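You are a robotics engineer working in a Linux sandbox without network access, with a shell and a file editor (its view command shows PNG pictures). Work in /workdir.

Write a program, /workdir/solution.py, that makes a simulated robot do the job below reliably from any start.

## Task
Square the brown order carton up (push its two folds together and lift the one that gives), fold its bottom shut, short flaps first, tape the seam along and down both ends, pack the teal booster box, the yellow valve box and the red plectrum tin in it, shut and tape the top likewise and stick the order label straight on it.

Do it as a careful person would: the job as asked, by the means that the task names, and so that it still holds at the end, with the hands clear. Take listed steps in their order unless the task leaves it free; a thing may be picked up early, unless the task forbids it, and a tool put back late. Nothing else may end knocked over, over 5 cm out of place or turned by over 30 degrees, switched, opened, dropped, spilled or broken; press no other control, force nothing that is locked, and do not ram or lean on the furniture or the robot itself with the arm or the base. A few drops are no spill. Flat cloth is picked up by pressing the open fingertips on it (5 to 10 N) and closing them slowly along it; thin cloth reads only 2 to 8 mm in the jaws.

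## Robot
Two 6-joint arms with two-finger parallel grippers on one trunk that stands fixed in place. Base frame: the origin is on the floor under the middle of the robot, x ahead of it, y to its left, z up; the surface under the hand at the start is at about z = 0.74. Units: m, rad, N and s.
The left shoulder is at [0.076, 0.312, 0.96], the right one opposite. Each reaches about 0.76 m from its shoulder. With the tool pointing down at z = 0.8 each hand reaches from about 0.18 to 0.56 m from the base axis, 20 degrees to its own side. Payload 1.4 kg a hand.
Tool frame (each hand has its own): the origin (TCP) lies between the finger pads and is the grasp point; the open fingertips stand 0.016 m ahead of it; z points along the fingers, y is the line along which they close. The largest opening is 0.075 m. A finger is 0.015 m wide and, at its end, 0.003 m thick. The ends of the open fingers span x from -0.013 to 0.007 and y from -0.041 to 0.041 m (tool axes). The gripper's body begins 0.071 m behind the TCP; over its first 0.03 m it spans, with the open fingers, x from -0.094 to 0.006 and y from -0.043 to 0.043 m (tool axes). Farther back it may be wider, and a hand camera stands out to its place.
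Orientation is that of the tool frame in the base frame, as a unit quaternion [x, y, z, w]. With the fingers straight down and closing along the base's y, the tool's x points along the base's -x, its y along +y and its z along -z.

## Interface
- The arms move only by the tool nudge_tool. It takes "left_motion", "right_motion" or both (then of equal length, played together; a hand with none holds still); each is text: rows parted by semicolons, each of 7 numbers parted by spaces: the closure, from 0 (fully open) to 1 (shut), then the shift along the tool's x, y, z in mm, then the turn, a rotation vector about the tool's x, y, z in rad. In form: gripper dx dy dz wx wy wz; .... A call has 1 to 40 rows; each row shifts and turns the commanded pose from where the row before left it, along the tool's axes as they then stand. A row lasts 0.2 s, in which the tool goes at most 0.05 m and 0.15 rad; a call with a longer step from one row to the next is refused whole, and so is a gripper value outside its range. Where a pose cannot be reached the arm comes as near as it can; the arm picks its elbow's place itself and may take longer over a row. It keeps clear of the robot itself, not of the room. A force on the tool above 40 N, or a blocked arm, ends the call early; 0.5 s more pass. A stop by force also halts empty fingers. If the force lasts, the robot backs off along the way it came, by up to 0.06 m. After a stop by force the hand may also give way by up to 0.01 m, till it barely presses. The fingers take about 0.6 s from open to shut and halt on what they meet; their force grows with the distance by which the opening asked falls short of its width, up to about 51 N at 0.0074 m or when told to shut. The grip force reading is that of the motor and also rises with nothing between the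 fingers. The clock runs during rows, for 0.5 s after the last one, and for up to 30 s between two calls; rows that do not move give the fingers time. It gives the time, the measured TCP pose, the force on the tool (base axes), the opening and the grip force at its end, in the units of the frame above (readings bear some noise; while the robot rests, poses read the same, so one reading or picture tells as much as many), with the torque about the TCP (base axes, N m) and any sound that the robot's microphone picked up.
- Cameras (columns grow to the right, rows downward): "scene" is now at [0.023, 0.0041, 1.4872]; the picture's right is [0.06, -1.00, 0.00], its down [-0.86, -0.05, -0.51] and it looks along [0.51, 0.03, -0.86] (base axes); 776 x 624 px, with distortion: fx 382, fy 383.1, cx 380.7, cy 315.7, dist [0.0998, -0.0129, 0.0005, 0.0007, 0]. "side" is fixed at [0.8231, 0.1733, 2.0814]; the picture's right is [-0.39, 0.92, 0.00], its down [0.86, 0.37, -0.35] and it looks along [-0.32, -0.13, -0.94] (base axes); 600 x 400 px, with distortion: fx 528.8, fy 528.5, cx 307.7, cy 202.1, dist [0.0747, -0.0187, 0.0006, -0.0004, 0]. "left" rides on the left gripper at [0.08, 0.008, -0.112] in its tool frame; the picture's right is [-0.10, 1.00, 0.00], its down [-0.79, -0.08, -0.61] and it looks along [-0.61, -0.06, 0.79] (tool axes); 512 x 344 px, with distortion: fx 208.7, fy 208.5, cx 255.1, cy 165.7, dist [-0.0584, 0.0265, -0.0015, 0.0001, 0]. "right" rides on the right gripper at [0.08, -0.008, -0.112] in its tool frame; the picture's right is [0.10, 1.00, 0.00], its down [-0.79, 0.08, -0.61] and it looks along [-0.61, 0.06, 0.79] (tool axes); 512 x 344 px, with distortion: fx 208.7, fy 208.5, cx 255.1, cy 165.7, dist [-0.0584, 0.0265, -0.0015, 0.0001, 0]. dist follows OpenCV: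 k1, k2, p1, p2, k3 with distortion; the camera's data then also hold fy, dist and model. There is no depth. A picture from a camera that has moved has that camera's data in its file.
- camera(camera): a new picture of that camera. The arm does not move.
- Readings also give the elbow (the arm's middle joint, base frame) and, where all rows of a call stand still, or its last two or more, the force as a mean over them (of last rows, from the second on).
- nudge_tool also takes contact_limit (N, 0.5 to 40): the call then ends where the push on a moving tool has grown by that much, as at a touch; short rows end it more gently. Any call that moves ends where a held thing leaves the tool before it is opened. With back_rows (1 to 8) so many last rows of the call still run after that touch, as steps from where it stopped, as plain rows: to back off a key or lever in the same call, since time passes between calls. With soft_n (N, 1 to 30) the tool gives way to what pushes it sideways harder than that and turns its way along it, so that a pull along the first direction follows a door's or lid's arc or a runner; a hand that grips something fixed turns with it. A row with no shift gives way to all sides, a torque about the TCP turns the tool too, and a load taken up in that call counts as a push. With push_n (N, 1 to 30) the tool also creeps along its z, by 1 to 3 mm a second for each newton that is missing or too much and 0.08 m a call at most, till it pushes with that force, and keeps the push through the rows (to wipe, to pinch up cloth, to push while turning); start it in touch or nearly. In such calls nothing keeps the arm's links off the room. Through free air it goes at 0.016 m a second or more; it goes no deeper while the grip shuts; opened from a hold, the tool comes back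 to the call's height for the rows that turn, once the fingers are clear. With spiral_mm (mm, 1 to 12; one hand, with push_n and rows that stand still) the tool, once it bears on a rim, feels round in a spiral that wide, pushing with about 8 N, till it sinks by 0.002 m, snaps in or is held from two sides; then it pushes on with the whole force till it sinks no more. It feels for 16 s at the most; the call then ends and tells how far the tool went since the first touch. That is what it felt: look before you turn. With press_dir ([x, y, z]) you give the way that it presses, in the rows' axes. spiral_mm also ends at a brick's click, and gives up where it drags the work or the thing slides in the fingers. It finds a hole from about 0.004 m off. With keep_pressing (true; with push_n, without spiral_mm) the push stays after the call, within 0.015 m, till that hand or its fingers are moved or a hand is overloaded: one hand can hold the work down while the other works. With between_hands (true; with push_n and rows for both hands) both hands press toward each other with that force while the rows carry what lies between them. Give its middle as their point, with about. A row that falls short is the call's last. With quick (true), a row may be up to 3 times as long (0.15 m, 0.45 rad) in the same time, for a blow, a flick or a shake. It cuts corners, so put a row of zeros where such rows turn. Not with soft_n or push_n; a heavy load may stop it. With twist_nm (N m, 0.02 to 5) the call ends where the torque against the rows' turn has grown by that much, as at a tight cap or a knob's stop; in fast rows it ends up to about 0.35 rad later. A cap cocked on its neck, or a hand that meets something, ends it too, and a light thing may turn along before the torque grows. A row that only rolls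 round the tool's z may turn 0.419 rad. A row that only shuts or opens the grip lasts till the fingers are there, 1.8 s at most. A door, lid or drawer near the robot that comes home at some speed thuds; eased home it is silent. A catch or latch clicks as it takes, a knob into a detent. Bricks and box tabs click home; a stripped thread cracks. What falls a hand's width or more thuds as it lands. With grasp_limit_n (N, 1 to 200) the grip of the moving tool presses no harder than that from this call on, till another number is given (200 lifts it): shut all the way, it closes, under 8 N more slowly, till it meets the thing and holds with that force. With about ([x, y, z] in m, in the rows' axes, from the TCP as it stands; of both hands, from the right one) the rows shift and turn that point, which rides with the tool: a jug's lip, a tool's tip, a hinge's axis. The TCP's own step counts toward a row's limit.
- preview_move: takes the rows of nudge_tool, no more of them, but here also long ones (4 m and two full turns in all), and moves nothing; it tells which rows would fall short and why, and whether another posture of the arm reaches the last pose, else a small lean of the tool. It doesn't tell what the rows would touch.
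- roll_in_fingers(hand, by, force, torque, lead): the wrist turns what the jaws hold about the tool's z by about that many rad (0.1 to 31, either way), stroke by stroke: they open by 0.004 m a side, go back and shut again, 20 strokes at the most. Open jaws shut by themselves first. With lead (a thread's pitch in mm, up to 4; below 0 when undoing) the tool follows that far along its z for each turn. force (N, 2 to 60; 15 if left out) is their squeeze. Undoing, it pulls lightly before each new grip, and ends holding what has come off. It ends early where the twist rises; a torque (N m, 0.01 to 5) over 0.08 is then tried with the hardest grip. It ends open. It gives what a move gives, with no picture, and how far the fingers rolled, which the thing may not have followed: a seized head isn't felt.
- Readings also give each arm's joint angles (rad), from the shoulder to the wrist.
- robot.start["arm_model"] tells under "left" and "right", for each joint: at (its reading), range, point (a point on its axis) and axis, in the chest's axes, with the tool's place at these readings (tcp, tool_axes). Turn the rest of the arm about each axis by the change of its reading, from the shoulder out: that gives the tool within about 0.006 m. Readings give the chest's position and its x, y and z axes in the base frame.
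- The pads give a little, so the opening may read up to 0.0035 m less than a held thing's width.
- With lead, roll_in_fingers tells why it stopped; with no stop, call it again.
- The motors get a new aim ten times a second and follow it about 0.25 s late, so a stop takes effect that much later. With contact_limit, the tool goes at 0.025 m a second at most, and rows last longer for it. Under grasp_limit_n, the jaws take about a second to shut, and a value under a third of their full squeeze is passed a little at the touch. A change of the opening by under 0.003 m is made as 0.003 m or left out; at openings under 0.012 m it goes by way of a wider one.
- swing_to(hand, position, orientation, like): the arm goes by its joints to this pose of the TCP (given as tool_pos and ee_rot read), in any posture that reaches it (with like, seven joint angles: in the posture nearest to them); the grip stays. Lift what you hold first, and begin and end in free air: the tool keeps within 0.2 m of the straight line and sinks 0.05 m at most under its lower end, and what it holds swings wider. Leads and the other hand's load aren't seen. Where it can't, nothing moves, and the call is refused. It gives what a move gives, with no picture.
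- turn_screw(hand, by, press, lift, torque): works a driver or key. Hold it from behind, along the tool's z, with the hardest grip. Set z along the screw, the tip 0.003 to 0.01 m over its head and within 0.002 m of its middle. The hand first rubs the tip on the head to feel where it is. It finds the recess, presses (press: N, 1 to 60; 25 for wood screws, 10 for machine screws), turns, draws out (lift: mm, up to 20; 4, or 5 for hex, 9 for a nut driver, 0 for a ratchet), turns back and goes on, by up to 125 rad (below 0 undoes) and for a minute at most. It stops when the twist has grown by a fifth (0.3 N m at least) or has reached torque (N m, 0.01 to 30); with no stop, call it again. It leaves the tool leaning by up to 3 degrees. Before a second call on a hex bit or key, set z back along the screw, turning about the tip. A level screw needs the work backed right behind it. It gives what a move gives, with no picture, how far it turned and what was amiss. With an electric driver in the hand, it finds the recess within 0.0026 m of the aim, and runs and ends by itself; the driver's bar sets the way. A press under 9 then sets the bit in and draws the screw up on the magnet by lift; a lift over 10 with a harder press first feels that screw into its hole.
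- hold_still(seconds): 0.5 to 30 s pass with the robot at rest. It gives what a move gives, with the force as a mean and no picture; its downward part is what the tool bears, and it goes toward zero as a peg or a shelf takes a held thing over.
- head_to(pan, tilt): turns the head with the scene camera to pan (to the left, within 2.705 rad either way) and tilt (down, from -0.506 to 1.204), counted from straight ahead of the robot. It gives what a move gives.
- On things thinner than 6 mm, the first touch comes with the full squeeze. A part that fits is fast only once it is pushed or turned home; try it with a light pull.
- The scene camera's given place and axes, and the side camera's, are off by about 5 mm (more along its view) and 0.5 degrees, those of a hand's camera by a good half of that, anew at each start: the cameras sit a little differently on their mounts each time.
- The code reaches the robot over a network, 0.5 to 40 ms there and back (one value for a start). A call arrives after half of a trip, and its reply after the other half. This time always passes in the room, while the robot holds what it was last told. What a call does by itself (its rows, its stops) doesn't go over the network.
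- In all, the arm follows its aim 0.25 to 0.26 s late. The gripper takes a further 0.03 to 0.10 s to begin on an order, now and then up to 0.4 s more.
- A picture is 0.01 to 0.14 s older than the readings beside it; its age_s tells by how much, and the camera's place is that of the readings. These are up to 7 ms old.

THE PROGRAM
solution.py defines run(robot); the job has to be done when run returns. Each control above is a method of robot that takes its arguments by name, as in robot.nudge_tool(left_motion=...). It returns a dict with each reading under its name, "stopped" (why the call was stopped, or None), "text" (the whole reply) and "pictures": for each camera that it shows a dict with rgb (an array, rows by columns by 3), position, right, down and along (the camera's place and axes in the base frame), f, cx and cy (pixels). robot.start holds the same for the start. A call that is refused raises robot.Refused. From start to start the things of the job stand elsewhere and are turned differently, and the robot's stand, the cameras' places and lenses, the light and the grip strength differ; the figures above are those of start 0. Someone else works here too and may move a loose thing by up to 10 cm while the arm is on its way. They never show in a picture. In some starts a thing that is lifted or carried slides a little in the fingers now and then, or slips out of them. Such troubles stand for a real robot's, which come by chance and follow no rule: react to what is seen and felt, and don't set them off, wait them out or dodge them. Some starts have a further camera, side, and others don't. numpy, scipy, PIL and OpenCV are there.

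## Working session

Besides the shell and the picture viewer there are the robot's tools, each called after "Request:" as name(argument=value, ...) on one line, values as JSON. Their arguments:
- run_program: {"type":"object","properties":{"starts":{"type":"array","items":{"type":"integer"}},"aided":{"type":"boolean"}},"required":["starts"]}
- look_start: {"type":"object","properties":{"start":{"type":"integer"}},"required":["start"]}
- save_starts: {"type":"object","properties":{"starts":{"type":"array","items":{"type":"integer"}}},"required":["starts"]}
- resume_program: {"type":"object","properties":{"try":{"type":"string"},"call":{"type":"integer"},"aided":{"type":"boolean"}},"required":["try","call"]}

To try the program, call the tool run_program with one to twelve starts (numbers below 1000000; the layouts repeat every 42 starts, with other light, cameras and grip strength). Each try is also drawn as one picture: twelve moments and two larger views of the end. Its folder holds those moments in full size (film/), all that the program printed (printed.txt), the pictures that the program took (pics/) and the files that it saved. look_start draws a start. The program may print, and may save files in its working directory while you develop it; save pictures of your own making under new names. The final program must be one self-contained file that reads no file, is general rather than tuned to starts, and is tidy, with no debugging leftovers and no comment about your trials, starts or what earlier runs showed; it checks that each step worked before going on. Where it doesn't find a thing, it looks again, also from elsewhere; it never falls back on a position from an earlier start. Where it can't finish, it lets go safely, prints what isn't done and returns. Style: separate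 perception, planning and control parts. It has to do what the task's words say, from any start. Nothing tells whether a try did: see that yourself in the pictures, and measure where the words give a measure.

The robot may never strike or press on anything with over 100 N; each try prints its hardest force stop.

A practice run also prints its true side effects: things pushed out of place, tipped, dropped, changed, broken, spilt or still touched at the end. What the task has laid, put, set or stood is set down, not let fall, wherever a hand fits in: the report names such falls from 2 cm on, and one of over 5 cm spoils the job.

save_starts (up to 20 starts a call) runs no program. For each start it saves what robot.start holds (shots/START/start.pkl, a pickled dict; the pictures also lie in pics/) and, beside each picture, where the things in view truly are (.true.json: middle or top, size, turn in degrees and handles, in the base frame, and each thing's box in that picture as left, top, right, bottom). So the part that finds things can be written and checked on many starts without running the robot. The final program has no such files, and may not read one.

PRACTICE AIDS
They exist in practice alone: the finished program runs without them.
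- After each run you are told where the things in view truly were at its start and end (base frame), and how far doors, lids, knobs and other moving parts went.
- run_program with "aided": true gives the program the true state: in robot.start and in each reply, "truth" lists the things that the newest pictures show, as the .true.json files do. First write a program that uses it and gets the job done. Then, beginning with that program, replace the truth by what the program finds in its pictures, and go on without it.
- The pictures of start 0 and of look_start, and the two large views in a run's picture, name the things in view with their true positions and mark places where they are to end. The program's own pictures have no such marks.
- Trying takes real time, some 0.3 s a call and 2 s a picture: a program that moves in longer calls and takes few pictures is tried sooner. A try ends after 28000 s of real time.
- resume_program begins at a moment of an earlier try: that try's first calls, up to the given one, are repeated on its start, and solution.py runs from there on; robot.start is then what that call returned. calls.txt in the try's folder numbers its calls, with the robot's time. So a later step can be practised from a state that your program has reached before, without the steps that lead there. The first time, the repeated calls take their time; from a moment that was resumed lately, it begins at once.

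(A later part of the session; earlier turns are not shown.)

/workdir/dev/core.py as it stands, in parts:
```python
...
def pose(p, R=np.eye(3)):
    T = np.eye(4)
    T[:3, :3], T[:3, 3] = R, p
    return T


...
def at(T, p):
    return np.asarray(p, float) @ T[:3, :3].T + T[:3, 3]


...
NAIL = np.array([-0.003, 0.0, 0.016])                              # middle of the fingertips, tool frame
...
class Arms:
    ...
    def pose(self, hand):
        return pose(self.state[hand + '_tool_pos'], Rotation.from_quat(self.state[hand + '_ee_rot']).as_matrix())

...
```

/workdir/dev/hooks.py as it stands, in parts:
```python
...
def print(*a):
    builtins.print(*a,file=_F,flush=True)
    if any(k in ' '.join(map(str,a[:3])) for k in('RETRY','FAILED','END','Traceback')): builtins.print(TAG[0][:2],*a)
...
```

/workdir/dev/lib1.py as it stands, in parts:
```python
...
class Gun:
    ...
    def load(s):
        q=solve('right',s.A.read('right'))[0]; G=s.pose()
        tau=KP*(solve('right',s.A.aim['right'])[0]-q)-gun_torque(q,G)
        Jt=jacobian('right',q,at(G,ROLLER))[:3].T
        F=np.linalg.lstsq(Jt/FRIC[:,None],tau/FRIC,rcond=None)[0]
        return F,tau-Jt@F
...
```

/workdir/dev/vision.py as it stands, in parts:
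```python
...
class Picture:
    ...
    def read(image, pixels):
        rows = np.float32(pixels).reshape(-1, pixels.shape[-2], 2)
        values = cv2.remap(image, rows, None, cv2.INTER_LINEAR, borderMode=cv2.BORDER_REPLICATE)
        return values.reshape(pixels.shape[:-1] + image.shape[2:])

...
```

```bash
cd /workdir; for s in 0 1 3 11; do echo "=== $s"; cut -c1-190 runs/080_start$s/detail.txt | grep -v "too high" | tail -n 42 | head -42; done
```

```text
=== 0
   > label 4.3 [ 622 -190  815] -5 err [-1  0  0] 0 0.988
   > tube 4.3 [438 -43] -98 a 2 err [0 1] 0.4 None sup 0.78
   spot [0.425 0.01 ] -30.75 crosswise [0.39 0.01] -95.0
1:squaring the carton up 4.3 real 51
   > tube 39.6 [423  25] -90 a 1 err [0 0] -0.3 2.0 sup 0.76
   2 58.4 [0.423, 0.035, 0.742] -90.0 0  miss [-3  4  4] [ 2 15  3] F [  1 -10  -8] [0 5 1]
   8 59.5 [0.422, 0.035, 0.746] -90.0 2  miss [-4  2  5] [ 0 17  3] F [  1 -15  -8] [ 0 10  0]
   8 60.9 [0.422, 0.035, 0.742] -90.0 0 lw=8 miss [-4  0  6] [ 0 21  4] F [  1 -22  -8] [ 0 16  1]
   16 62.2 [0.422, 0.035, 0.742] -90.0 0 lw=15 miss [-3  1  5] [ 0 19  3] F [  1 -19  -8] [ 0 14 -1]
   25 63.6 [0.423, 0.035, 0.742] -90.0 0 lw=24 miss [-3  2  5] [ 0 18  4] F [  1 -17  -8] [ 0 12 -1]
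   35 65.3 [0.423, 0.034, 0.742] -90.0 0 lw=35 miss [-3  2  5] [ 1 18  5] F [  1 -15  -8] [ 0 10 -2]
   rise -0.0008 span 0.3535 shrunk 0.0152
   50 67.0 [0.423, 0.034, 0.742] -90.0 0 lw=50 miss [-3  3  5] [ 0 16  9] F [  1 -13  -8] [ 0  9 -3]
   65 68.8 [0.423, 0.033, 0.742] -90.0 0 lw=67 miss [-3  4  5] [-1 17 11] F [  1 -11  -8] [ 1  7 -4]
   80 70.6 [0.423, 0.032, 0.743] -90.0 1 lw=82 miss [-3  4  4] [-2 18 10] F [ 1 -9 -8] [ 0  4 -4]
   straddle 72.0 [0.423, 0.032, 0.743] -90.0 1 lt=5 lw=90 miss [-3  5  4] [-1 15 33] F [ 1 -6 -8] [  2   5 -10]
   shift 0.01
   over 80.1 [0.423, 0.003, 0.742] -89.0 0 lw=135 miss [ 0 -1 -1] [ 2 20 23] F [0 1 1] [  1   1 -11]
   > tube 96.9 [423 -25] -89 a 91 err [0 2] -0.1 135.0 sup 0.89
2:standing the carton on end 96.9 real 271
   > carton_stands 96.9 False
   > tube 96.9 [422 -25] -89 a 91 err [-1  2] -0.1 135.0 sup 0.88
   width 0.0337
   > carton 135.7 [430  21] -113 0 0 3 0 err [-1  1] 0.3 90 lw=90 sup 0.88
3:folding the short flaps of the bottom 135.7 real 356
   > carton 135.7 [430  22] -113 0 0 3 0 err [-1  1] 0.3 90 lw=90 sup 0.88
   turned 160.2 [0.315, 0.018, 0.868] -95.0 90 lw=88 miss [ 0  1 -3] [-3  1  1] F [0 1 2] [ 0  0 -2]
   > carton 169.6 [391   7] -95 0 3 3 0 err [-3  0] -0.8 90 lw=88 sup 0.82
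   deep 187.3 [0.316, 0.026, 0.866] -90.0 90 lb=147 lw=88 rb=29 miss [-8 12 -6] [ -3 -11  27] F [ 1  3 -3] [  3  -1 -19]
   > carton 205.9 [398  53] -90 102 15 0 0 err [-3  0] 0.1 90 lb=98 lw=87 rb=15 sup 0.82
   RETRY 205.9 a short flap did not stay folded
   turned 231.5 [0.312, 0.02, 0.866] -95.0 90 lb=93 lw=87 rb=15 miss [-3  1 -2] [ 2  0 -2] F [ 1 -1 -1] [0 0 0]
   > carton 240.7 [388  11] -95 99 15 3 0 err [-3  0] 0.0 90 lb=93 lw=87 rb=15 sup 0.82
   deep 257.9 [0.329, 0.082, 0.873] -84.0 90 lb=116 lt=3 lw=88 rb=14 miss [ -7  23 -10] [-13 -31 -11] F [ 0  1 -2] [ 0  0 -2]
   > carton 276.3 [406  80] -84 96 15 3 0 err [-3  1] 0.3 90 lb=90 lw=87 sup 0.85
   RETRY 276.3 a short flap did not stay folded
   turned 299.5 [0.314, 0.02, 0.867] -94.0 90 lb=90 lw=87 rb=14 miss [-2  0 -1] [1 0 1] F [ 0 -1  0] [ 0  0 -2]
   > carton 308.7 [391  11] -95 96 15 3 0 err [-3  1] -0.6 90 lb=90 lw=87 rb=14 sup 0.85
   deep 325.9 [0.324, 0.087, 0.876] -88.0 90 lb=116 lt=3 lw=87 miss [-10  25 -11] [-15 -32 -11] F [ 0  1 -2] [ 0  0 -2]
   > carton 344.2 [402  75] -88 105 15 3 0 err [-3  0] 0.1 90 lb=98 lw=87 sup 0.84
   RETRY 344.2 a short flap did not stay folded
FAILED 3:folding the short flaps of the bottom a short flap did not stay folded
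=== 1
   straddle 74.7 [0.417, -0.049, 0.743] -89.0 1 lw=89 miss [-7 11  4] [ 1 14 28] F [ 1 -7 -9] [  0   4 -10]
   shift 0.03
   over 83.6 [0.415, -0.115, 0.742] -86.0 0 lw=135 miss [-1  2  0] [ 5 -1 17] F [0 0 0] [  0   5 -14]
   > tube 100.7 [ 414 -113] -86 a 91 err [-1  1] -0.0 135.0 sup 0.84
2:standing the carton on end 100.7 real 289
   > carton_stands 100.7 False
  ! reach right -0.028 [ 0.55  -1.208  3.082 -0.036  1.012 -1.338] t 100.7
   > carton_has_moved 122.2 False 0.121 29.774 -12.435 0.283 42.469 0.812
  ! reach right -0.251 [ 0.506 -0.341  3.305 -1.119  0.969 -1.353] t 122.2
  ! reach right -0.039 [ 0.348 -0.023  3.093 -1.188  0.819 -1.411] t 126.1
   width 0.0027
   > carton 142.1 [412 -46] -95 0 0 0 0 err [-3  2] -0.5 90 lw=88 sup 0.84
3:folding the short flaps of the bottom 142.1 real 388
   > carton 142.1 [412 -46] -94 0 0 0 0 err [-3  2] -0.4 90 lw=88 sup 0.84
   deep 164.8 [0.326, -0.058, 0.866] -92.0 90 bb=-3 lb=28 lw=87 rb=134 miss [-1 14 27] [ -6 -12  -2] F [  2   1 -16] [ 0 -3 -5]
   > carton 184.4 [406 -95] -92 84 87 0 0 err [-3  2] -0.4 90 bb=-3 rb=84 sup 0.81
4:folding the long flaps of the bottom 184.4 real 474
   turned 205.9 [0.382, -0.106, 0.869] -35.0 91 bb=-3 lb=14 lw=87 rb=82 miss [-2  2  0] [-3  0  0] F [ 1 -1 -1] [ 0  0 -1]
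   > carton 213.8 [429 -46] -36 15 84 0 0 err [-3  0] -0.6 90 lb=14 sup 0.77
   > carton 213.8 [428 -46] -36 18 84 0 0 err [-1 -1] -0.6 90 lb=14 sup 0.76
   play 0.0001 0.0062
   8 235.6 [ -7. -82. -38.] -42.0 95 bb=-3 fb=3 lb=14 lw=90 rb=82 L [ 1 79  5] [  1   0 -10] [-1 -5  1] R [ -1 -63  66] [-1  2 12] [ 1  9 -3]
   18 237.0 [-10. -79. -30.] -44.0 98 bb=-3 fb=3 lb=14 lw=91 rb=82 L [ 2 84  4] [  2   6 -11] [ 0 -7  1] R [ -2 -51  73] [-2  3 19] [ 1 11 -5]
   30 238.4 [-12. -69. -17.] -47.0 104 bb=-3 fb=3 lb=14 lw=92 rb=82 L [ 4 94  2] [  4  16 -13] [ -1 -10   1] R [ -2 -30  83] [-2  7 32] [ 2 12 -9]
   RETRY 240.9 a long flap is stuck
   > carton 248.7 [431 -43] -41 15 84 0 0 err [0 1] 0.2 90 lb=14 sup 0.77
   play 0.0004 0.0049
   8 269.5 [ -1. -81. -42.] -43.0 93 fb=3 lb=14 lw=92 rb=82 L [ 1 80 12] [ 1  2 -3] [ 1 -6  1] R [  0 -64  63] [0 2 8] [ 1 10 -3]
   18 270.8 [ -2. -75. -35.] -43.0 96 fb=3 lb=14 lw=92 rb=82 L [ 1 87 12] [ 1  9 -3] [ 0 -9  0] R [  0 -52  68] [ 0  2 14] [ 1 12 -5]
   30 272.2 [-12. -67. -19.] -48.0 103 fb=3 lb=14 lw=92 rb=82 L [ 4 97  9] [ 4 19 -6] [ -1 -11   0] R [ -8 -29  80] [-8  6 29] [ 2 15 -9]
   RETRY 274.9 a long flap is stuck
   > carton 282.2 [432 -41] -43 15 84 0 0 err [3 0] -0.4 90 lb=14 lw=92 sup 0.75
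   turned 296.9 [0.387, -0.112, 0.868] -36.0 91 lb=14 lw=89 rb=82 miss [-2  0  3] [ 1 -1 -1] F [ 2 -1 -2] [0 0 1]
   > carton 304.8 [431 -52] -36 15 84 0 0 err [ 0 -1] 0.0 90  sup 0.77
   > carton_has_moved 318.1 False 0.025 14.333 2.532 0.414 67.659 0.758
   play -0.0001 0.0055
   8 326.4 [ -3. -80. -42.] -40.0 93 fb=3 lb=14 lw=92 rb=82 L [-1 80 12] [-1  2 -3] [ 0 -6  1] R [ -1 -64  61] [-1  2  6] [ 0  6 -2]
   18 327.7 [ -2. -75. -36.] -40.0 96 fb=3 lb=14 lw=92 rb=82 L [ 0 87 12] [ 0  8 -3] [ 2 -9  1] R [  0 -53  66] [ 0  1 12] [ 1 14 -5]
   30 329.1 [ -1. -63. -24.] -40.0 100 fb=3 lb=14 lw=92 rb=82 L [  1 101  10] [ 1 22 -5] [  2 -12   0] R [  1 -31  75] [ 1  4 24] [ 1 16 -9]
   42 330.8 [ -7. -71.  17.] -43.0 127 fb=3 lb=14 lw=92 rb=82 L [  5  89 -22] [  5  11 -37] [-2 -6  6] R [ 2  7 93] [ 2 19 50] [  2  10 -11]
   RETRY 333.9 a long flap is stuck
FAILED 4:folding the long flaps of the bottom a long flap is stuck
=== 3
0:finding the things 0.0 real 0
   > calibrate 4.3 None
   > gun 4.3 [ 353 -315  769] 0 err [1 2 0] 0 1.0
   > room 4.3 0.21600000000000008
   > label 4.3 [ 619 -113  815] -21 err [1 1 0] 0 0.611
   > tube 4.3 [384  59] -97 a 3 err [-1  1] -0.0 None sup 0.79
   spot [0.41 0.04] -27.0 crosswise [0.38 0.04] -95.0
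1:squaring the carton up 4.3 real 52
   2 36.0 [0.384, 0.058, 0.742] -96.0 0  miss [-2 -7  0] [5 1 1] F [-1 -6 -2] [0 8 1]
   8 37.2 [0.383, 0.059, 0.742] -96.0 0 lw=7 miss [-2 -8  0] [ 3  3 -1] F [ -2 -11  -2] [ 1 12  1]
   8 38.6 [0.383, 0.059, 0.742] -97.0 0 lw=7 miss [ -2 -10   1] [3 5 1] F [ -3 -17  -1] [ 2 19  1]
   16 40.0 [0.383, 0.06, 0.742] -96.0 0 lw=15 miss [-2 -9  0] [3 4 0] F [ -2 -14  -2] [ 2 17 -1]
   25 41.4 [0.383, 0.06, 0.742] -96.0 0 lw=25 miss [-2 -8  0] [3 4 3] F [ -2 -12  -2] [ 2 15 -2]
   35 43.0 [0.383, 0.059, 0.742] -96.0 0 lw=36 miss [-2 -7  0] [3 3 5] F [ -2 -10  -2] [ 1 13 -3]
   rise -0.0016 span 0.3576 shrunk 0.0135
   50 44.8 [0.383, 0.058, 0.742] -96.0 0 lw=61 miss [-2 -7  0] [ 5 20 21] F [-2 -9 -2] [ 2 10 -7]
   65 46.5 [0.383, 0.055, 0.743] -96.0 1 lw=80 miss [-3 -9  0] [ 6 26 17] F [-1 -6 -2] [ 1  3 -3]
   80 48.3 [0.38, 0.043, 0.744] -96.0 1 lw=96 miss [ -6 -19   1] [ 4 19  7] F [ 0 -1  0] [ 0  2 -2]
   straddle 49.7 [0.381, 0.043, 0.743] -97.0 1 lw=102 miss [ -3 -10  -1] [ 4 15 24] F [-1  0 -2] [ 1  3 -7]
   shift 0.04
   over 58.8 [0.376, 0.006, 0.742] -95.0 0 lw=135 miss [-1  5  1] [ 6  6 16] F [ 0 -1 -2] [  0   4 -12]
   > tube 75.6 [374  -1] -95 a 93 err [-1 -1] -0.3 92.1 sup 0.88
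2:standing the carton on end 75.6 real 221
   > carton_stands 75.6 False
   > tube 75.6 [374  -2] -95 a 93 err [-1 -2] -0.3 92.1 sup 0.89
  PV 94.8 right hand would fall short: row 5 (row 5: the arm would meet the robot's body; short by 0.005 m and 0.0 rad; another posture of t
   width 0.0
   RETRY 99.3 the hand missed the flap
   > tube 109.3 [374  -1] -95 a 93 err [-1 -1] -0.2 92.1 sup 0.88
  PV 123.8 right hand would fall short: row 5 (row 5: the arm would meet the robot's body; short by 0.005 m and 0.0 rad; another posture of t
   width 0.0
   RETRY 128.3 the hand missed the flap
  PV 153.4 right hand would fall short: row 5 (row 5: the arm would meet the robot's body; short by 0.005 m and 0.0 rad; another posture of t
   width 0.0
   RETRY 158.2 the hand missed the flap
FAILED 2:standing the carton on end the hand missed the flap
=== 11
0:finding the things 0.0 real 0
   > calibrate 4.0 None
   > gun 4.0 [ 305 -416  769] -1 err [0 3 0] -1 1.0
   > room 4.0 0.19200000000000006
   > label 4.0 [ 526 -241  815] -15 err [-1  1  0] 0 0.993
   > tube 4.0 [331 -44] -95 a 2 err [0 1] 0.5 None sup 0.78
   spot [ 0.415 -0.02 ] -34.5 crosswise [ 0.39 -0.02] -95.0
1:squaring the carton up 4.0 real 52
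   > tube 38.3 [369   9] -101 a 2 err [-1  1] 0.4 2.0 sup 0.82
   2 54.3 [0.371, 0.016, 0.742] -100.0 0  miss [0 5 2] [9 8 3] F [ -2 -10  -8] [1 6 0]
   8 55.4 [0.37, 0.016, 0.746] -101.0 2  miss [0 4 2] [6 8 2] F [ -3 -15  -8] [ 2 11  0]
   8 56.8 [0.37, 0.017, 0.742] -101.0 0 lw=8 miss [-1  2  3] [ 6 10  4] F [ -4 -22  -8] [ 3 18  0]
   16 58.2 [0.37, 0.016, 0.742] -101.0 0 lw=15 miss [-1  3  2] [6 9 3] F [ -3 -19  -8] [ 2 15 -1]
   25 59.6 [0.37, 0.016, 0.742] -101.0 0 lw=25 miss [-1  4  2] [7 9 6] F [ -3 -17  -8] [ 2 14 -3]
   35 61.1 [0.37, 0.016, 0.742] -101.0 0 lw=35 miss [0 4 2] [7 8 6] F [ -3 -15  -8] [ 2 12 -4]
   rise -0.0009 span 0.363 shrunk 0.0139
   50 62.9 [0.37, 0.015, 0.743] -101.0 1 lw=57 miss [0 4 2] [ 9 18 15] F [ -2 -13  -8] [ 2  9 -5]
   65 64.7 [0.369, 0.015, 0.743] -101.0 1 lw=74 miss [0 4 1] [ 9 21 12] F [ -2 -11  -8] [ 0  4 -2]
   80 66.5 [0.369, 0.013, 0.743] -101.0 1 lw=86 miss [0 3 1] [ 7 15  6] F [-2 -9 -7] [ 0  3 -3]
   straddle 67.9 [0.369, 0.013, 0.744] -101.0 1 lt=6 lw=95 miss [1 4 1] [ 8 14 27] F [-1 -5 -7] [ 1  5 -9]
   shift 0.02
   over 76.4 [0.362, -0.018, 0.742] -101.0 0 lw=135 miss [-1  3 -2] [11 10 17] F [0 0 0] [  0   3 -12]
   > tube 93.2 [359 -27] -100 a 92 err [-1  0] -0.1 135.0 sup 0.84
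2:standing the carton on end 93.2 real 239
   > carton_stands 93.2 False
   > tube 93.2 [359 -28] -100 a 93 err [-1 -1] 0.0 135.0 sup 0.83
   > carton_has_moved 112.7 False 0.052 0.959 5.864 0.448 40.09 0.797
  PV 112.7 right hand would fall short: row 5 (row 5: the arm would meet the robot's body; short by 0.006 m and 0.0 rad; another posture of t
   width 0.0
   RETRY 117.2 the hand missed the flap
   > tube 126.2 [359 -27] -100 a 92 err [-1  0] -0.0 92.1 sup 0.84
  PV 141.3 right hand would fall short: row 5 (row 5: the arm would meet the robot's body; short by 0.006 m and 0.0 rad; another posture of t
   width 0.0
   RETRY 145.8 the hand missed the flap
   > tube 154.9 [359 -28] -100 a 92 err [-1 -1] -0.1 92.1 sup 0.85
  PV 170.3 right hand would fall short: row 5 (row 5: the arm would meet the robot's body; short by 0.006 m and 0.0 rad; another posture of t
   width 0.0
   RETRY 174.8 the hand missed the flap
FAILED 2:standing the carton on end the hand missed the flap
```

```bash
cd /workdir; for s in 0 1 2 4 7 10 17 20 31 41; do echo "=== $s"; grep -E "^   deep|^   width|> tube.* a (8|9)|^2:|! reach|PV" runs/080_start$s/detail.txt | cut -c1-170 | head -9; done; ls runs/080_start0 runs/080_start0/pics | head -30
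```

```text
=== 0
   > tube 96.9 [423 -25] -89 a 91 err [0 2] -0.1 135.0 sup 0.89
2:standing the carton on end 96.9 real 271
   > tube 96.9 [422 -25] -89 a 91 err [-1  2] -0.1 135.0 sup 0.88
   width 0.0337
   deep 187.3 [0.316, 0.026, 0.866] -90.0 90 lb=147 lw=88 rb=29 miss [-8 12 -6] [ -3 -11  27] F [ 1  3 -3] [  3  -1 -19]
   deep 257.9 [0.329, 0.082, 0.873] -84.0 90 lb=116 lt=3 lw=88 rb=14 miss [ -7  23 -10] [-13 -31 -11] F [ 0  1 -2] [ 0  0 -2]
   deep 325.9 [0.324, 0.087, 0.876] -88.0 90 lb=116 lt=3 lw=87 miss [-10  25 -11] [-15 -32 -11] F [ 0  1 -2] [ 0  0 -2]
=== 1
   > tube 100.7 [ 414 -113] -86 a 91 err [-1  1] -0.0 135.0 sup 0.84
2:standing the carton on end 100.7 real 289
  ! reach right -0.028 [ 0.55  -1.208  3.082 -0.036  1.012 -1.338] t 100.7
  ! reach right -0.251 [ 0.506 -0.341  3.305 -1.119  0.969 -1.353] t 122.2
  ! reach right -0.039 [ 0.348 -0.023  3.093 -1.188  0.819 -1.411] t 126.1
   width 0.0027
   deep 164.8 [0.326, -0.058, 0.866] -92.0 90 bb=-3 lb=28 lw=87 rb=134 miss [-1 14 27] [ -6 -12  -2] F [  2   1 -16] [ 0 -3 -5]
=== 2
=== 4
   > tube 211.2 [ 426 -117] -97 a 91 err [-1  1] -0.3 135.0 sup 0.89
2:standing the carton on end 211.2 real 533
   > tube 211.2 [ 426 -116] -97 a 91 err [-1  2] -0.2 135.0 sup 0.89
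  ! reach right -0.012 [ 0.952 -0.849  3.066 -0.421  1.592 -1.189] t 211.2
  ! reach right -0.174 [ 0.884 -0.     3.228 -1.431  1.527 -1.204] t 231.2
  ! reach right -0.017 [ 0.581  0.066  3.071 -1.326  1.232 -1.275] t 233.8
   width 0.0027
   deep 267.8 [0.337, -0.075, 0.866] -93.0 90 bb=-8 lb=153 lw=90 miss [-3  8 -3] [-5 -6 -6] F [ 1  3 -4] [ 0 -4 -3]
   width 0.022
=== 7
   > tube 95.7 [407 -15] -90 a 92 err [0 1] -0.3 92.2 sup 0.88
2:standing the carton on end 95.7 real 276
   > tube 95.7 [407 -16] -90 a 92 err [0 0] -0.3 92.2 sup 0.88
   width 0.0026
   deep 154.7 [0.329, -0.001, 0.866] -94.0 90 lb=158 lw=88 miss [-7  6 -4] [ -4 -10  -4] F [ 1  4 -4] [ 0 -4 -4]
   width 0.0218
   width 0.022
  PV 388.5 right hand would fall short: row 7 (row 7: the arm would meet the other arm; short by 0.007 m and 0.017 rad; another posture of th
  PV 390.3 right hand would fall short: row 1 (row 1: the arm would meet the other arm; short by 0.017 m and 0.035 rad; another posture of th
=== 10
   > tube 184.0 [ 440 -140] -84 a 92 err [-1  1] -0.3 135.0 sup 0.76
2:standing the carton on end 184.0 real 470
   > tube 184.0 [ 440 -139] -84 a 91 err [-1  2] -0.5 135.0 sup 0.77
  ! reach right -0.161 [ 0.14  -0.317  3.215 -0.917  0.598 -1.538] t 205.5
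   width 0.0323
  ! reach left -0.263 [ 0.636  0.928  0.244  1.799  0.8   -1.329] t 223.5
  ! reach left -0.121 [ 0.636  0.834  0.481  1.657  0.8   -1.329] t 237.4
  ! reach left -0.001 [ 0.394  0.668  0.762  1.537  0.891 -1.297] t 256.8
   deep 274.1 [0.338, -0.086, 0.866] -98.0 90 lb=146 lw=89 miss [-1  9  0] [-9 -4 -5] F [ 0  4 -5] [ 0 -4 -4]
=== 17
   > tube 96.0 [391  27] -95 a 94 err [-1 -4] 0.2 92.2 sup 0.86
2:standing the carton on end 96.0 real 264
   width 0.0333
  ! reach left -0.02 [ 0.469  0.425  1.098  1.556  0.787 -1.484] t 132.8
   deep 182.2 [0.309, 0.012, 0.866] -94.0 90 lb=159 lw=89 miss [-3  4 -2] [-3 -2 -1] F [ 1  4 -5] [ 0 -4 -4]
   width 0.0219
   width 0.0219
=== 20
   > tube 94.1 [425  24] -90 a 91 err [-1  3] 0.1 92.1 sup 0.88
2:standing the carton on end 94.1 real 279
   width 0.0027
  ! reach left -0.025 [ 0.187  0.487  1.047  1.561  0.874 -1.497] t 132.8
   deep 154.5 [0.336, 0.003, 0.866] -96.0 90 bb=-7 lb=162 lw=88 miss [-3  4 -2] [-2 -3 -2] F [ 1  4 -5] [ 0 -4 -4]
  ! reach left -0.025 [ 0.187  0.487  1.047  1.561  0.874 -1.497] t 165.5
   width 0.0218
   width 0.0218
   width 0.0218
=== 31
   > tube 126.7 [429 -12] -90 a 93 err [ 0 -4] -0.1 92.1 sup 0.83
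2:standing the carton on end 126.7 real 331
   width 0.0027
  ! reach left -0.027 [ 0.168  0.582  0.91   1.563  0.851 -1.596] t 163.2
   deep 183.2 [0.36, 0.008, 0.866] -101.0 90 lb=152 lw=88 rb=144 miss [ 1  5 -3] [-3 -8  0] F [ 1  4 -4] [ 0 -3 -5]
  ! reach left -0.027 [ 0.168  0.582  0.91   1.563  0.851 -1.596] t 194.1
=== 41
   > tube 94.0 [456  18] -84 a 93 err [ 0 -4] -0.3 92.3 sup 0.84
2:standing the carton on end 94.0 real 260
   width 0.0025
  ! reach left -0.055 [ 0.205  0.755  0.636  1.591  0.834 -1.641] t 131.4
   deep 153.2 [0.387, -0.015, 0.866] -103.0 90 lb=149 lw=89 rb=145 miss [0 5 0] [-3 -7  0] F [ 1  4 -5] [-1 -3 -5]
  ! reach left -0.055 [ 0.205  0.755  0.636  1.591  0.834 -1.641] t 164.1
   width 0.0217
   width 0.022
  ! reach left -0.18 [ 0.299  1.055  0.244  1.53   0.896 -1.092] t 401.4
runs/080_start0:
calls.txt
detail.txt
film
film.png
log.pkl
pics
printed.txt
solution.py

runs/080_start0/pics:
000_left.json
000_left.png
000_right.json
000_right.png
000_scene.json
000_scene.png
000_side.json
000_side.png
005_scene.json
005_scene.png
006_scene.json
006_scene.png
007_scene.json
007_scene.png
008_scene.json
008_scene.png
009_scene.json
009_scene.png
010_scene.json
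```

```bash
cd /workdir; for s in 2 4 10 31; do echo "=== $s"; sed -n '/^1:/,/^2:/p' runs/080_start$s/detail.txt | grep -vE "^   (2|50|65|80|over|straddle) |shift" | cut -c1-150 | awk '/too high/{printf "%s ",$3; next}{print}' | head -34; done; grep -h "rise .* span" runs/080_*/detail.txt | tr '\n' ';'
```

```text
=== 2
1:squaring the carton up 4.3 real 46
   > tube 35.8 [425  72] -92 a 2 err [-1  1] -0.3 2.0 sup 0.79
   > tube 53.7 [424  73] -95 a 3 err [-3  0] -0.5 2.0 sup 0.78
0.0008    8 70.1 [0.422, 0.026, 0.746] -94.0 2  miss [-10 -50  15] [10 60 23] F [ 0 -1 -1] [0 0 2]
   rise 0.0062 span 0.2569 shrunk 0.0
   8 71.1 [0.422, 0.026, 0.746] -94.0 2  miss [-10 -50  15] [10 60 23] F [-1 -1 -1] [0 0 2]
   RETRY 73.9 the flat carton does not open
   > tube 84.7 [421  26] -94 a 2 err [-1  1] 0.1 2.0 sup 0.76
   > tube 104.4 [420  73] -94 a 3 err [-2  0] -1.1 2.0 sup 0.78
0.0007   ! 120.2 stopped in row 4 (left hand): the force on the tool passed its limit at 40 N (the readings are from after the stop); the commanded pose is n
   RETRY 120.2 stopped in row 4 (left hand): the force on the tool passed its limit at 40 N (the readings are from after the stop); the commanded pose
   > tube 130.9 [419  48] -95 a 3 err [-2  1] -0.7 2.0 sup 0.75
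   > tube 149.5 [422  75] -95 a 3 err [-2  0] -0.9 2.0 sup 0.78
0.0009    8 167.8 [0.419, 0.037, 0.745] -94.0 1  miss [-10 -41  13] [12 53 16] F [ 0 -4 -2] [0 2 2]
   rise 0.0087 span 0.2716 shrunk 0.0
   8 168.8 [0.419, 0.037, 0.745] -94.0 1  miss [-10 -42  13] [12 53 16] F [ 0 -4 -2] [0 1 2]
   RETRY 171.6 the flat carton does not open
FAILED 1:squaring the carton up the flat carton does not open
=== 4
1:squaring the carton up 3.7 real 46
   > tube 41.1 [ 428 -110] -100 a 2 err [ 0 -1] 0.2 2.0 sup 0.81
   > tube 63.4 [ 430 -107] -97 a 2 err [0 0] 0.3 2.0 sup 0.8
-0.005 0.0001    8 84.9 [0.43, -0.1, 0.746] -97.0 2  miss [-3  0  7] [-4  8 -1] F [ -1 -14  -6] [ 1 12  0]
   8 86.3 [0.429, -0.1, 0.746] -98.0 2  miss [-4 -2  8] [-6 11 -1] F [ -2 -21  -6] [ 2 19  0]
   16 87.7 [0.431, -0.1, 0.752] -96.0 5  miss [-3 -1  7] [1 7 0] F [ -1 -18  -6] [ 2 16 -1]
   25 89.1 [0.431, -0.099, 0.759] -96.0 9  miss [-3  0  7] [ 1  1 -1] F [ -1 -16  -6] [ 2 15 -3]
   35 90.7 [0.432, -0.098, 0.765] -96.0 12  miss [-3  0  7] [ 1 -7 -1] F [ -1 -14  -7] [ 2 15 -3]
   rise -0.0006 span 0.3612 shrunk 0.0022
   8 93.4 [0.43, -0.1, 0.746] -97.0 2  miss [-3  0  7] [-4  8 -2] F [ -1 -14  -6] [ 2 12  1]
   RETRY 96.2 the flat carton does not open
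   > tube 108.2 [ 428 -109] -97 a 2 err [0 0] 0.0 2.0 sup 0.81
-0.0046 -0.0001    8 129.4 [0.429, -0.103, 0.745] -97.0 2  miss [-1  0  7] [-4  7 -2] F [ -1 -14  -6] [ 1 12  1]
   8 131.1 [0.428, -0.103, 0.746] -98.0 2  miss [-3 -3  8] [-6 11 -1] F [ -2 -24  -6] [ 3 23  1]
   16 132.5 [0.43, -0.103, 0.752] -97.0 5  miss [-3 -3  8] [-1  8 -1] F [ -2 -21  -6] [ 3 20 -2]
   25 133.9 [0.43, -0.102, 0.758] -97.0 9  miss [-1 -1  7] [-1  1 -1] F [ -1 -16  -6] [ 2 15 -2]
   35 135.5 [0.431, -0.101, 0.764] -96.0 12  miss [-1  0  7] [ 1 -8 -3] F [ -1 -14  -6] [ 2 15 -3]
   rise -0.0023 span 0.3613 shrunk 0.0019
   8 138.1 [0.43, -0.103, 0.746] -97.0 2  miss [-1  0  7] [-2  7 -1] F [ -1 -14  -6] [ 2 12  1]
   RETRY 141.0 the flat carton does not open
   > tube 152.9 [ 427 -117] -97 a 2 err [0 0] 0.4 2.0 sup 0.81
-0.0046 0.0002    8 174.2 [0.427, -0.11, 0.742] -97.0 0 lw=6 miss [-2  1  7] [-6  8 -4] F [ -1 -14  -6] [ 1 12  1]
   8 176.1 [0.426, -0.11, 0.742] -97.0 0 lw=8 miss [-4 -4  9] [-7 13  1] F [ -3 -26  -6] [ 3 25  0]
   16 177.4 [0.427, -0.11, 0.742] -97.0 0 lw=18 miss [-3 -3  8] [-4 14  7] F [ -2 -23  -6] [ 3 22 -4]
   25 178.9 [0.427, -0.11, 0.742] -97.0 0 lw=26 miss [-2  0  7] [-4 11  5] F [ -1 -16  -6] [ 2 14 -4]
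   35 180.5 [0.427, -0.111, 0.742] -97.0 0 lw=36 miss [-2  0  7] [-3 10  4] F [ -1 -14  -6] [ 1 12 -3]
   rise 0.0008 span 0.3612 shrunk 0.0171
   > tube 211.2 [ 426 -117] -97 a 91 err [-1  1] -0.3 135.0 sup 0.89
2:standing the carton on end 211.2 real 533
=== 10
1:squaring the carton up 3.1 real 32
   > tube 37.5 [435 -95] -90 a 2 err [-2  2] 0.4 2.0 sup 0.72
-0.005 -0.0007    8 58.9 [0.438, -0.094, 0.746] -89.0 2  miss [-1 -4  2] [-1  5 -3] F [  0 -12  -4] [-1 12  1]
   8 60.3 [0.438, -0.094, 0.746] -90.0 2  miss [-2 -6  2] [-2  8 -2] F [  0 -19  -4] [ 0 19  1]
   16 61.6 [0.439, -0.093, 0.752] -89.0 5  miss [-1 -5  2] [ 2  5 -1] F [  0 -16  -4] [-1 16 -1]
   25 63.0 [0.44, -0.093, 0.758] -88.0 9  miss [-1 -4  2] [ 6 -1 -2] F [  0 -14  -4] [ 0 15 -1]
   35 64.6 [0.44, -0.091, 0.765] -88.0 12  miss [-1 -4  2] [  7 -10  -2] F [  0 -12  -4] [-1 15 -3]
   rise -0.0006 span 0.3592 shrunk -0.0002
   8 67.2 [0.438, -0.094, 0.747] -89.0 3  miss [-1 -4  2] [-1  5  1] F [  0 -12  -4] [ 0 13  0]
   RETRY 69.9 the flat carton does not open
   > tube 81.4 [437 -94] -89 a 2 err [-2  0] -0.1 2.0 sup 0.73
-0.0046 -0.0003    8 101.5 [0.438, -0.092, 0.745] -89.0 2  miss [-1 -4  1] [-4  6 -5] F [  0 -12  -4] [ 0 12  1]
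   8 103.1 [0.438, -0.092, 0.745] -89.0 2  miss [-2 -7  3] [-5 10 -3] F [  0 -23  -4] [ 0 23  1]
   16 104.5 [0.44, -0.092, 0.752] -88.0 5  miss [-1 -6  2] [ 0  6 -2] F [  0 -20  -4] [-1 20 -1]
   25 105.8 [0.44, -0.091, 0.758] -88.0 9  miss [-1 -4  2] [ 4 -1 -2] F [  0 -14  -4] [-1 15 -2]
   35 107.4 [0.441, -0.09, 0.765] -87.0 12  miss [-1 -3  1] [ 6 -9 -1] F [  0 -12  -4] [ 0 15 -3]
   rise -0.002 span 0.3591 shrunk 0.0
   8 110.0 [0.439, -0.092, 0.747] -89.0 3  miss [-1 -4  1] [-3  6  0] F [  0 -12  -4] [ 0 13  0]
   RETRY 112.7 the flat carton does not open
   > tube 124.3 [439 -93] -87 a 2 err [-2  0] 0.5 2.0 sup 0.72
-0.0048 -0.0009    8 145.5 [0.441, -0.09, 0.746] -87.0 2  miss [-1 -3  1] [-3  7 -4] F [  1 -12  -4] [-1 12  1]
   8 147.3 [0.44, -0.09, 0.742] -88.0 0 lw=7 miss [-2 -6  3] [-6 12 -3] F [  1 -25  -4] [-1 25  1]
   16 148.7 [0.441, -0.09, 0.742] -87.0 0 lw=18 miss [-1 -5  3] [-3 13  6] F [  1 -22  -4] [-1 22 -4]
   25 150.0 [0.441, -0.09, 0.742] -87.0 0 lw=27 miss [-1 -3  1] [-3 10  5] F [  1 -14  -4] [ 0 14 -3]
   35 151.6 [0.441, -0.09, 0.742] -87.0 0 lw=38 miss [-1 -3  1] [-3 10  6] F [  1 -12  -4] [ 0 12 -4]
   rise 0.0008 span 0.359 shrunk 0.0159
   > tube 184.0 [ 440 -140] -84 a 92 err [-1  1] -0.3 135.0 sup 0.76
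2:standing the carton on end 184.0 real 470
=== 31
1:squaring the carton up 4.0 real 53
   > tube 4.0 [514  40] -90 a 2 err [-1  0] 0.0 None sup 0.8
   > tube 37.5 [435  60] -90 a 2 err [0 1] 0.1 2.0 sup 0.79
-0.0019 0.0008    8 57.1 [0.429, 0.012, 0.742] -88.0 0  miss [ -8 -52  12] [-5 63 18] F [0 0 1] [1 0 3]
   rise -0.0002 span 0.2519 shrunk 0.0
   8 58.0 [0.429, 0.012, 0.742] -88.0 0  miss [ -8 -53  13] [-5 64 18] F [0 0 1] [1 0 3]
   RETRY 60.7 the flat carton does not open
   > tube 71.6 [430   8] -89 a 2 err [0 0] -0.3 2.0 sup 0.77
-0.0035 -0.0003    8 90.8 [0.431, 0.012, 0.742] -90.0 0 lw=7 miss [ 3 -4  2] [-1  7 -1] F [  0 -12  -4] [ 0 12  0]
   8 92.4 [0.431, 0.012, 0.742] -90.0 0 lw=9 miss [ 3 -8  3] [-2 11  4] F [  0 -22  -3] [ 0 23 -1]
   16 93.8 [0.431, 0.012, 0.742] -90.0 0 lw=16 miss [ 3 -7  3] [-2  9  3] F [  0 -19  -3] [ 0 20 -2]
   25 95.3 [0.431, 0.012, 0.742] -90.0 0 lw=25 miss [ 3 -5  2] [-2  7  4] F [  0 -14  -4] [ 0 15 -3]
   35 96.8 [0.431, 0.012, 0.742] -90.0 0 lw=36 miss [ 4 -5  2] [-2  6  6] F [  0 -12  -4] [ 0 13 -4]
   rise -0.0014 span 0.3567 shrunk 0.0127
   > tube 126.7 [429 -12] -90 a 93 err [ 0 -4] -0.1 92.1 sup 0.83
2:standing the carton on end 126.7 real 331
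   rise -0.0008 span 0.3535 shrunk 0.0152;   rise -0.0 span 0.3547 shrunk 0.0132;   rise -0.0006 span 0.3592 shrunk -0.0002;   rise -0.002 span 0.3591 shrunk 0.0;   rise 0.0008 span 0.359 shrunk 0.0159;   rise -0.0009 span 0.363 shrunk 0.0139;   rise -0.0009 span 0.3521 shrunk 0.0131;   rise 0.0062 span 0.2569 shrunk 0.0;   rise 0.0087 span 0.2716 shrunk 0.0;   rise -0.0006 span 0.3522 shrunk 0.0138;   rise -0.0016 span 0.3576 shrunk 0.0135;   rise -0.0002 span 0.2519 shrunk 0.0;   rise -0.0014 span 0.3567 shrunk 0.0127;   rise -0.0006 span 0.3612 shrunk 0.0022;   rise -0.0023 span 0.3613 shrunk 0.0019;   rise 0.0008 span 0.3612 shrunk 0.0171;   rise 0.001 span 0.3599 shrunk 0.0135;   rise 0.0006 span 0.356 shrunk 0.0116;
```

```bash
cd /workdir; grep camera runs/080_start2/calls.txt | head -12; ls runs/080_start2/pics | grep png | tr '\n' ' '; sed -n '/^1:/,/RETRY/p' runs/080_start2/detail.txt | cut -c1-150; python3 - <<'E'
exec(open('/workdir/dev/vt.py').read())
L=pickle.load(open('/workdir/runs/080_start2/log.pkl','rb'))
for l in L:
    if 'goal' in l and 55<l['t']<71:
        s=l['state']; o=[]
        for h,pt in (('left',NAIL),('right',NAIL-.0375*Y)):
            T=pose(s[h+'_tool_pos'],Rotation.from_quat(s[h+'_ee_rot']).as_matrix())
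            o+=[(at(T,pt)*1000).round(),(at(l['goal'][h][0],pt)*1000).round()]
        print(l['t'],*o,s['right_width'],np.round(s['right_joint angles'],2))
E
```

```text
4 5.5 s camera
5 5.9 s camera
6 8.2 s camera
7 8.4 s camera
8 10.2 s camera
9 17.1 s camera
12 26.0 s camera
23 35.8 s camera
26 44.0 s camera
37 53.7 s camera
40 61.7 s camera
51 68.9 s camera
000_left.png 000_right.png 000_scene.png 000_side.png 005_scene.png 006_scene.png 007_scene.png 008_scene.png 009_scene.png 010_scene.png 014_scene.png 026_scene.png 030_scene.png 042_scene.png 046_scene.png 058_scene.png 061_scene.png 064_scene.png 067_scene.png 080_scene.png 084_scene.png 096_scene.png 100_scene.png 121_scene.png 125_scene.png 137_scene.png 141_scene.png 152_scene.png 155_scene.png 158_scene.png 161_scene.png 1:squaring the carton up 4.3 real 46
   > tube 35.8 [425  72] -92 a 2 err [-1  1] -0.3 2.0 sup 0.79
   > tube 53.7 [424  73] -95 a 3 err [-3  0] -0.5 2.0 sup 0.78
   too high 0.0008
   2 68.9 [0.426, 0.048, 0.742] -95.0 0  miss [ -4 -29   7] [ 7 37 13] F [-1 -1 -2] [0 0 1]
   8 70.1 [0.422, 0.026, 0.746] -94.0 2  miss [-10 -50  15] [10 60 23] F [ 0 -1 -1] [0 0 2]
   rise 0.0062 span 0.2569 shrunk 0.0
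   8 71.1 [0.422, 0.026, 0.746] -94.0 2  miss [-10 -50  15] [10 60 23] F [-1 -1 -1] [0 0 2]
   2 72.3 [0.422, 0.026, 0.742] -94.0 0  miss [ -7 -39  10] [ 7 39 18] F [ 0  1 -1] [ 0  0 -1]
   RETRY 73.9 the flat carton does not open
61.6 [435. 197. 828.] [434. 200. 829.] [ 402. -203.  838.] [ 402. -206.  839.] 0.075 [0.17 0.49 0.   1.71 0.84 1.23 0.26]
63.2 [434. 197. 754.] [434. 200. 754.] [ 398. -203.  761.] [ 402. -206.  761.] 0.075 [0.18 0.64 0.   1.83 0.6  1.23 0.27]
64.6 [435. 196. 742.] [434. 200. 739.] [ 401. -198.  747.] [ 402. -206.  741.] 0.0746 [0.18 0.67 0.   1.83 0.53 1.21 0.27]
65.6 [435. 194. 743.] [433. 186. 739.] [ 402. -198.  755.] [ 402. -206.  755.] 0.075 [0.18 0.67 0.   1.8  0.59 1.22 0.27]
67.5 [435. 193. 743.] [433. 186. 739.] [ 405. -184.  756.] [ 404. -186.  755.] 0.075 [0.22 0.67 0.   1.8  0.56 1.23 0.31]
68.9 [430. 157. 745.] [433. 186. 739.] [ 412. -147.  763.] [ 404. -186.  755.] 0.075 [0.25 0.67 0.   1.79 0.5  1.12 0.35]
70.1 [424. 136. 754.] [433. 186. 739.] [ 416. -122.  786.] [ 404. -184.  771.] 0.075 [0.3  0.63 0.   1.75 0.53 1.1  0.39]
```

```bash
cd /workdir; for s in 4 7; do echo "=== $s"; sed -n '/^5:/,/RETRY/p' runs/080_start$s/detail.txt | cut -c1-150 | head -34; done
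```

```text
=== 4
5:taping the bottom 406.5 real 942
   > gun_at_hand 416.4 [ 410 -522  768] 0 err [ 2 -9 -1] -2 1.0
   width 0.022
   > gun 432.5 [ 432 -579  769] 42 err [-2  2  0] -1 1.0
   > gun 432.5 [ 431 -578  769] 42 err [-3  3  0] -1 1.0
   > gun_at_hand 446.1 [ 430 -594  772] 41 err [ -4 -13   3] -2 0.975
   width 0.0218
  ! reach right -0.071 [-0.779  0.879  0.633  1.607  1.31   1.656] t 449.6
   > held_gun 466.5 [ 1 -1  9] err [-4  0 20] 0.625
   -0.150 -0.055 470.3 [-149    3  -55] 2 F [-0.2 -1.7 -1.2] L [ -3   0 -19] true [-154    0  -76] 3 [ 3 76] -37.0
   -0.126 -0.055 472.2 [-117    1  -60] 0 F [ 5.5 -0.3 -0.2] L [ -3   0 -19] true [-129   -1  -82] 2 [ 3 76] -37.0
   ahead 0.0021
   -0.126 -0.035 473.6 [-118    0  -39] 0 F [ 5.5 -0.3  0.9] L [ -3   0 -19] true [-128   -2  -62] 2 [ 3 76] -37.0
   -0.126 -0.014 475.0 [-119   -1  -17] 0 F [4.6 0.1 0.7] L [ -3   0 -20] true [-127   -4  -40] 2 [ 3 76] -37.0 rip
   -0.126 -0.004 476.2 [-122    0   -6] 1 F [ 1.3 -0.3 -0.2] L [ -3   0 -19] true [-127   -4  -29] 2 [ 3 76] -37.0
   -0.126 0.000 477.2 [-122    1   -4] 1 F [ 1.4 -0.4  0. ] L [ -3   0 -19] true [-126   -1  -26] 2 [ 3 76] -37.0
   -0.123 0.004 478.2 [-121    1   -3] 1 F [1.6 0.2 0.5] L [ -3   0 -19] true [-126   -2  -26] 2 [ 3 76] -37.0
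   -0.121 0.008 479.2 [-121    1   -1] 1 F [1.8 0.4 0.7] L [ -3   0 -19] true [-127   -3  -24] 2 [ 3 76] -37.0
   -0.118 0.012 480.2 [-121   -1    5] 1 F [1.9 0.6 0.9] L [ -3   0 -19] true [-127   -2  -19] 3 [ 3 76] -37.0
   -0.116 0.016 481.2 [-121    0    8] 1 F [2.  0.5 1. ] L [ -3   0 -19] true [-126   -3  -15] 3 [ 3 76] -37.0
   -0.116 0.020 482.2 [-121    0   13] 2 F [2.  0.5 0.8] L [ -3   0 -19] true [-126   -2  -10] 3 [ 3 76] -37.0
   -0.116 0.024 483.2 [-121   -1   19] 2 F [2.  0.3 0.4] L [ -3   0 -19] true [-127   -4   -4] 3 [ 3 76] -37.0
   -0.116 0.028 484.2 [-118   -1   25] 1 F [1.8 0.1 0.4] L [ -3   0 -19] true [-122   -3    2] 3 [ 3 76] -37.0
   -0.116 0.032 485.2 [-117    0   25] 1 F [1.9 0.8 0.9] L [ -3   0 -19] true [-122   -3    3] 3 [ 3 76] -37.0
   -0.105 0.012 487.0 [-120   20  -19] 4 F [ 1.9 -0.2  0.1] L [ -3   0 -19] true [-126   18  -42] 5 [ 3 76] -37.0
   -0.035 0.012 490.0 [-111   17   -9] 16 F [7.2 0.2 0.6] L [ -3   0 -20] true [-128   20  -31] 19 [ 3 76] -37.0
   RETRY 490.0 the tape gun is stuck
=== 7
5:taping the bottom 300.2 real 780
   > gun 300.2 [ 368 -381  769] -2 err [2 2 0] 0 1.0
   > gun_at_hand 310.1 [ 364 -379  765] -4 err [-2  4 -4] -2 1.0
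   width 0.0218
   > gun 325.4 [ 429 -479  769] 47 err [0 1 0] 0 0.996
   > gun_at_hand 339.0 [ 428 -470  767] 46 err [-1 10 -2] -1 1.0
   width 0.022
   > held_gun 357.7 [ 8  9 -3] err [ -6   8 -11] 0.596
   -0.150 -0.055 361.2 [-149    5  -61] 2 F [-0.2 -1.4 -0.6] L [ -3   0 -20] true [-158    8  -50] 6 [ 4 78] -40.0
   -0.126 -0.055 363.0 [-111    4  -65] -1 F [ 5.1 -0.9 -0.2] L [ -3   0 -20] true [-126    6  -55] 4 [ 4 78] -40.0
   ahead 0.0077
   -0.126 -0.035 364.3 [-118   -1  -41] 0 F [ 5.4 -0.2  0.9] L [ -3   0 -20] true [-125    1  -31] 5 [ 4 78] -40.0 rip
   -0.126 -0.014 365.7 [-119   -1  -21] 0 F [4.5 0.3 1.2] L [ -3   0 -20] true [-127   -1  -11] 5 [ 4 78] -40.0 rip
   -0.126 -0.004 366.9 [-120   -1  -10] 0 F [ 1.1 -0.   0. ] L [ -3   0 -20] true [-124    1    0] 5 [ 4 78] -40.0
   -0.126 0.000 367.9 [-118    0   -7] 0 F [1.  0.4 0.2] L [ -3   0 -20] true [-122    2    2] 4 [ 4 78] -40.0
   -0.123 0.004 368.9 [-117    0   -4] 0 F [1.1 0.  0.2] L [ -3   0 -20] true [-120    0    6] 4 [ 4 78] -40.0
   -0.121 0.008 369.9 [-105   -3    2] -1 F [0.4 1.2 0.7] L [ -3   0 -20] true [-109   -1   11] 4 [ 3 78] -40.0
   -0.093 0.012 371.9 [-90   5  -2] 2 F [-0.1  0.7 -3.5] L [ -3  -1 -20] true [-93   3  10] 7 [ 3 80] -40.0
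   -0.035 0.012 374.6 [-37   8  -3] 7 F [ 0.2 -0.2 -4.7] L [ -3  -1 -20] true [-37   6  10] 12 [ 3 80] -40.0 rip, rip
   0.005 0.012 385.7 [ 5  9 -5] 24 F [ 0.1  0.1 -3.9] L [ -1   0 -19] true [13  6 11] 27 [ 3 78] -40.0 rip, rip
   0.035 0.012 388.5 [31  2 -4] 38 F [ 0.5  0.  -3.6] L [ -1   0 -19] true [43  1 11] 42 [ 3 78] -40.0 rip
  PV 388.5 right hand would fall short: row 7 (row 7: the arm would meet the other arm; short by 0.007 m and 0.017 rad; another posture of th
   0.060 0.012 390.3 [43 -2 -4] 43 F [5.  4.8 3.4] L [ -1   0 -19] true [57 -1 11] 46 [ 3 78] -40.0
   > rolling_gun 390.3 [-9  5 14] err [-4  1 -1] 0.777
  PV 390.3 right hand would fall short: row 1 (row 1: the arm would meet the other arm; short by 0.017 m and 0.035 rad; another posture of th
   0.075 0.012 391.7 [61  0 10] 44 F [6.5 6.9 5.4] L [ -1   0 -19] true [57 -2 11] 46 [ 3 78] -40.0
  PV 391.7 right hand would fall short: row 1 (row 1: the arm would meet the other arm; short by 0.021 m and 0.035 rad; no clear posture reac
   0.090 0.012 392.9 [61  0 10] 44 F [4.4 3.9 3.6] L [ -1   0 -19] true [58 -3 11] 46 [ 3 78] -40.0
  PV 392.9 right hand would fall short: row 1 (row 1: the arm would meet the other arm; short by 0.033 m and 0.052 rad; no clear posture reac
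   0.100 0.012 394.1 [61 -1 10] 44 F [5.  4.9 3.2] L [ -1   0 -19] true [58 -3 11] 46 [ 3 78] -40.0
  PV 394.1 right hand would fall short: row 1 (row 1: the arm would meet the other arm; short by 0.043 m and 0.07 rad; another posture of the
   0.105 0.012 395.1 [61  0 10] 44 F [4.7 4.2 3.5] L [ -1   0 -19] true [57 -3 11] 47 [ 3 78] -40.0
   RETRY 395.1 the tape gun is stuck
```

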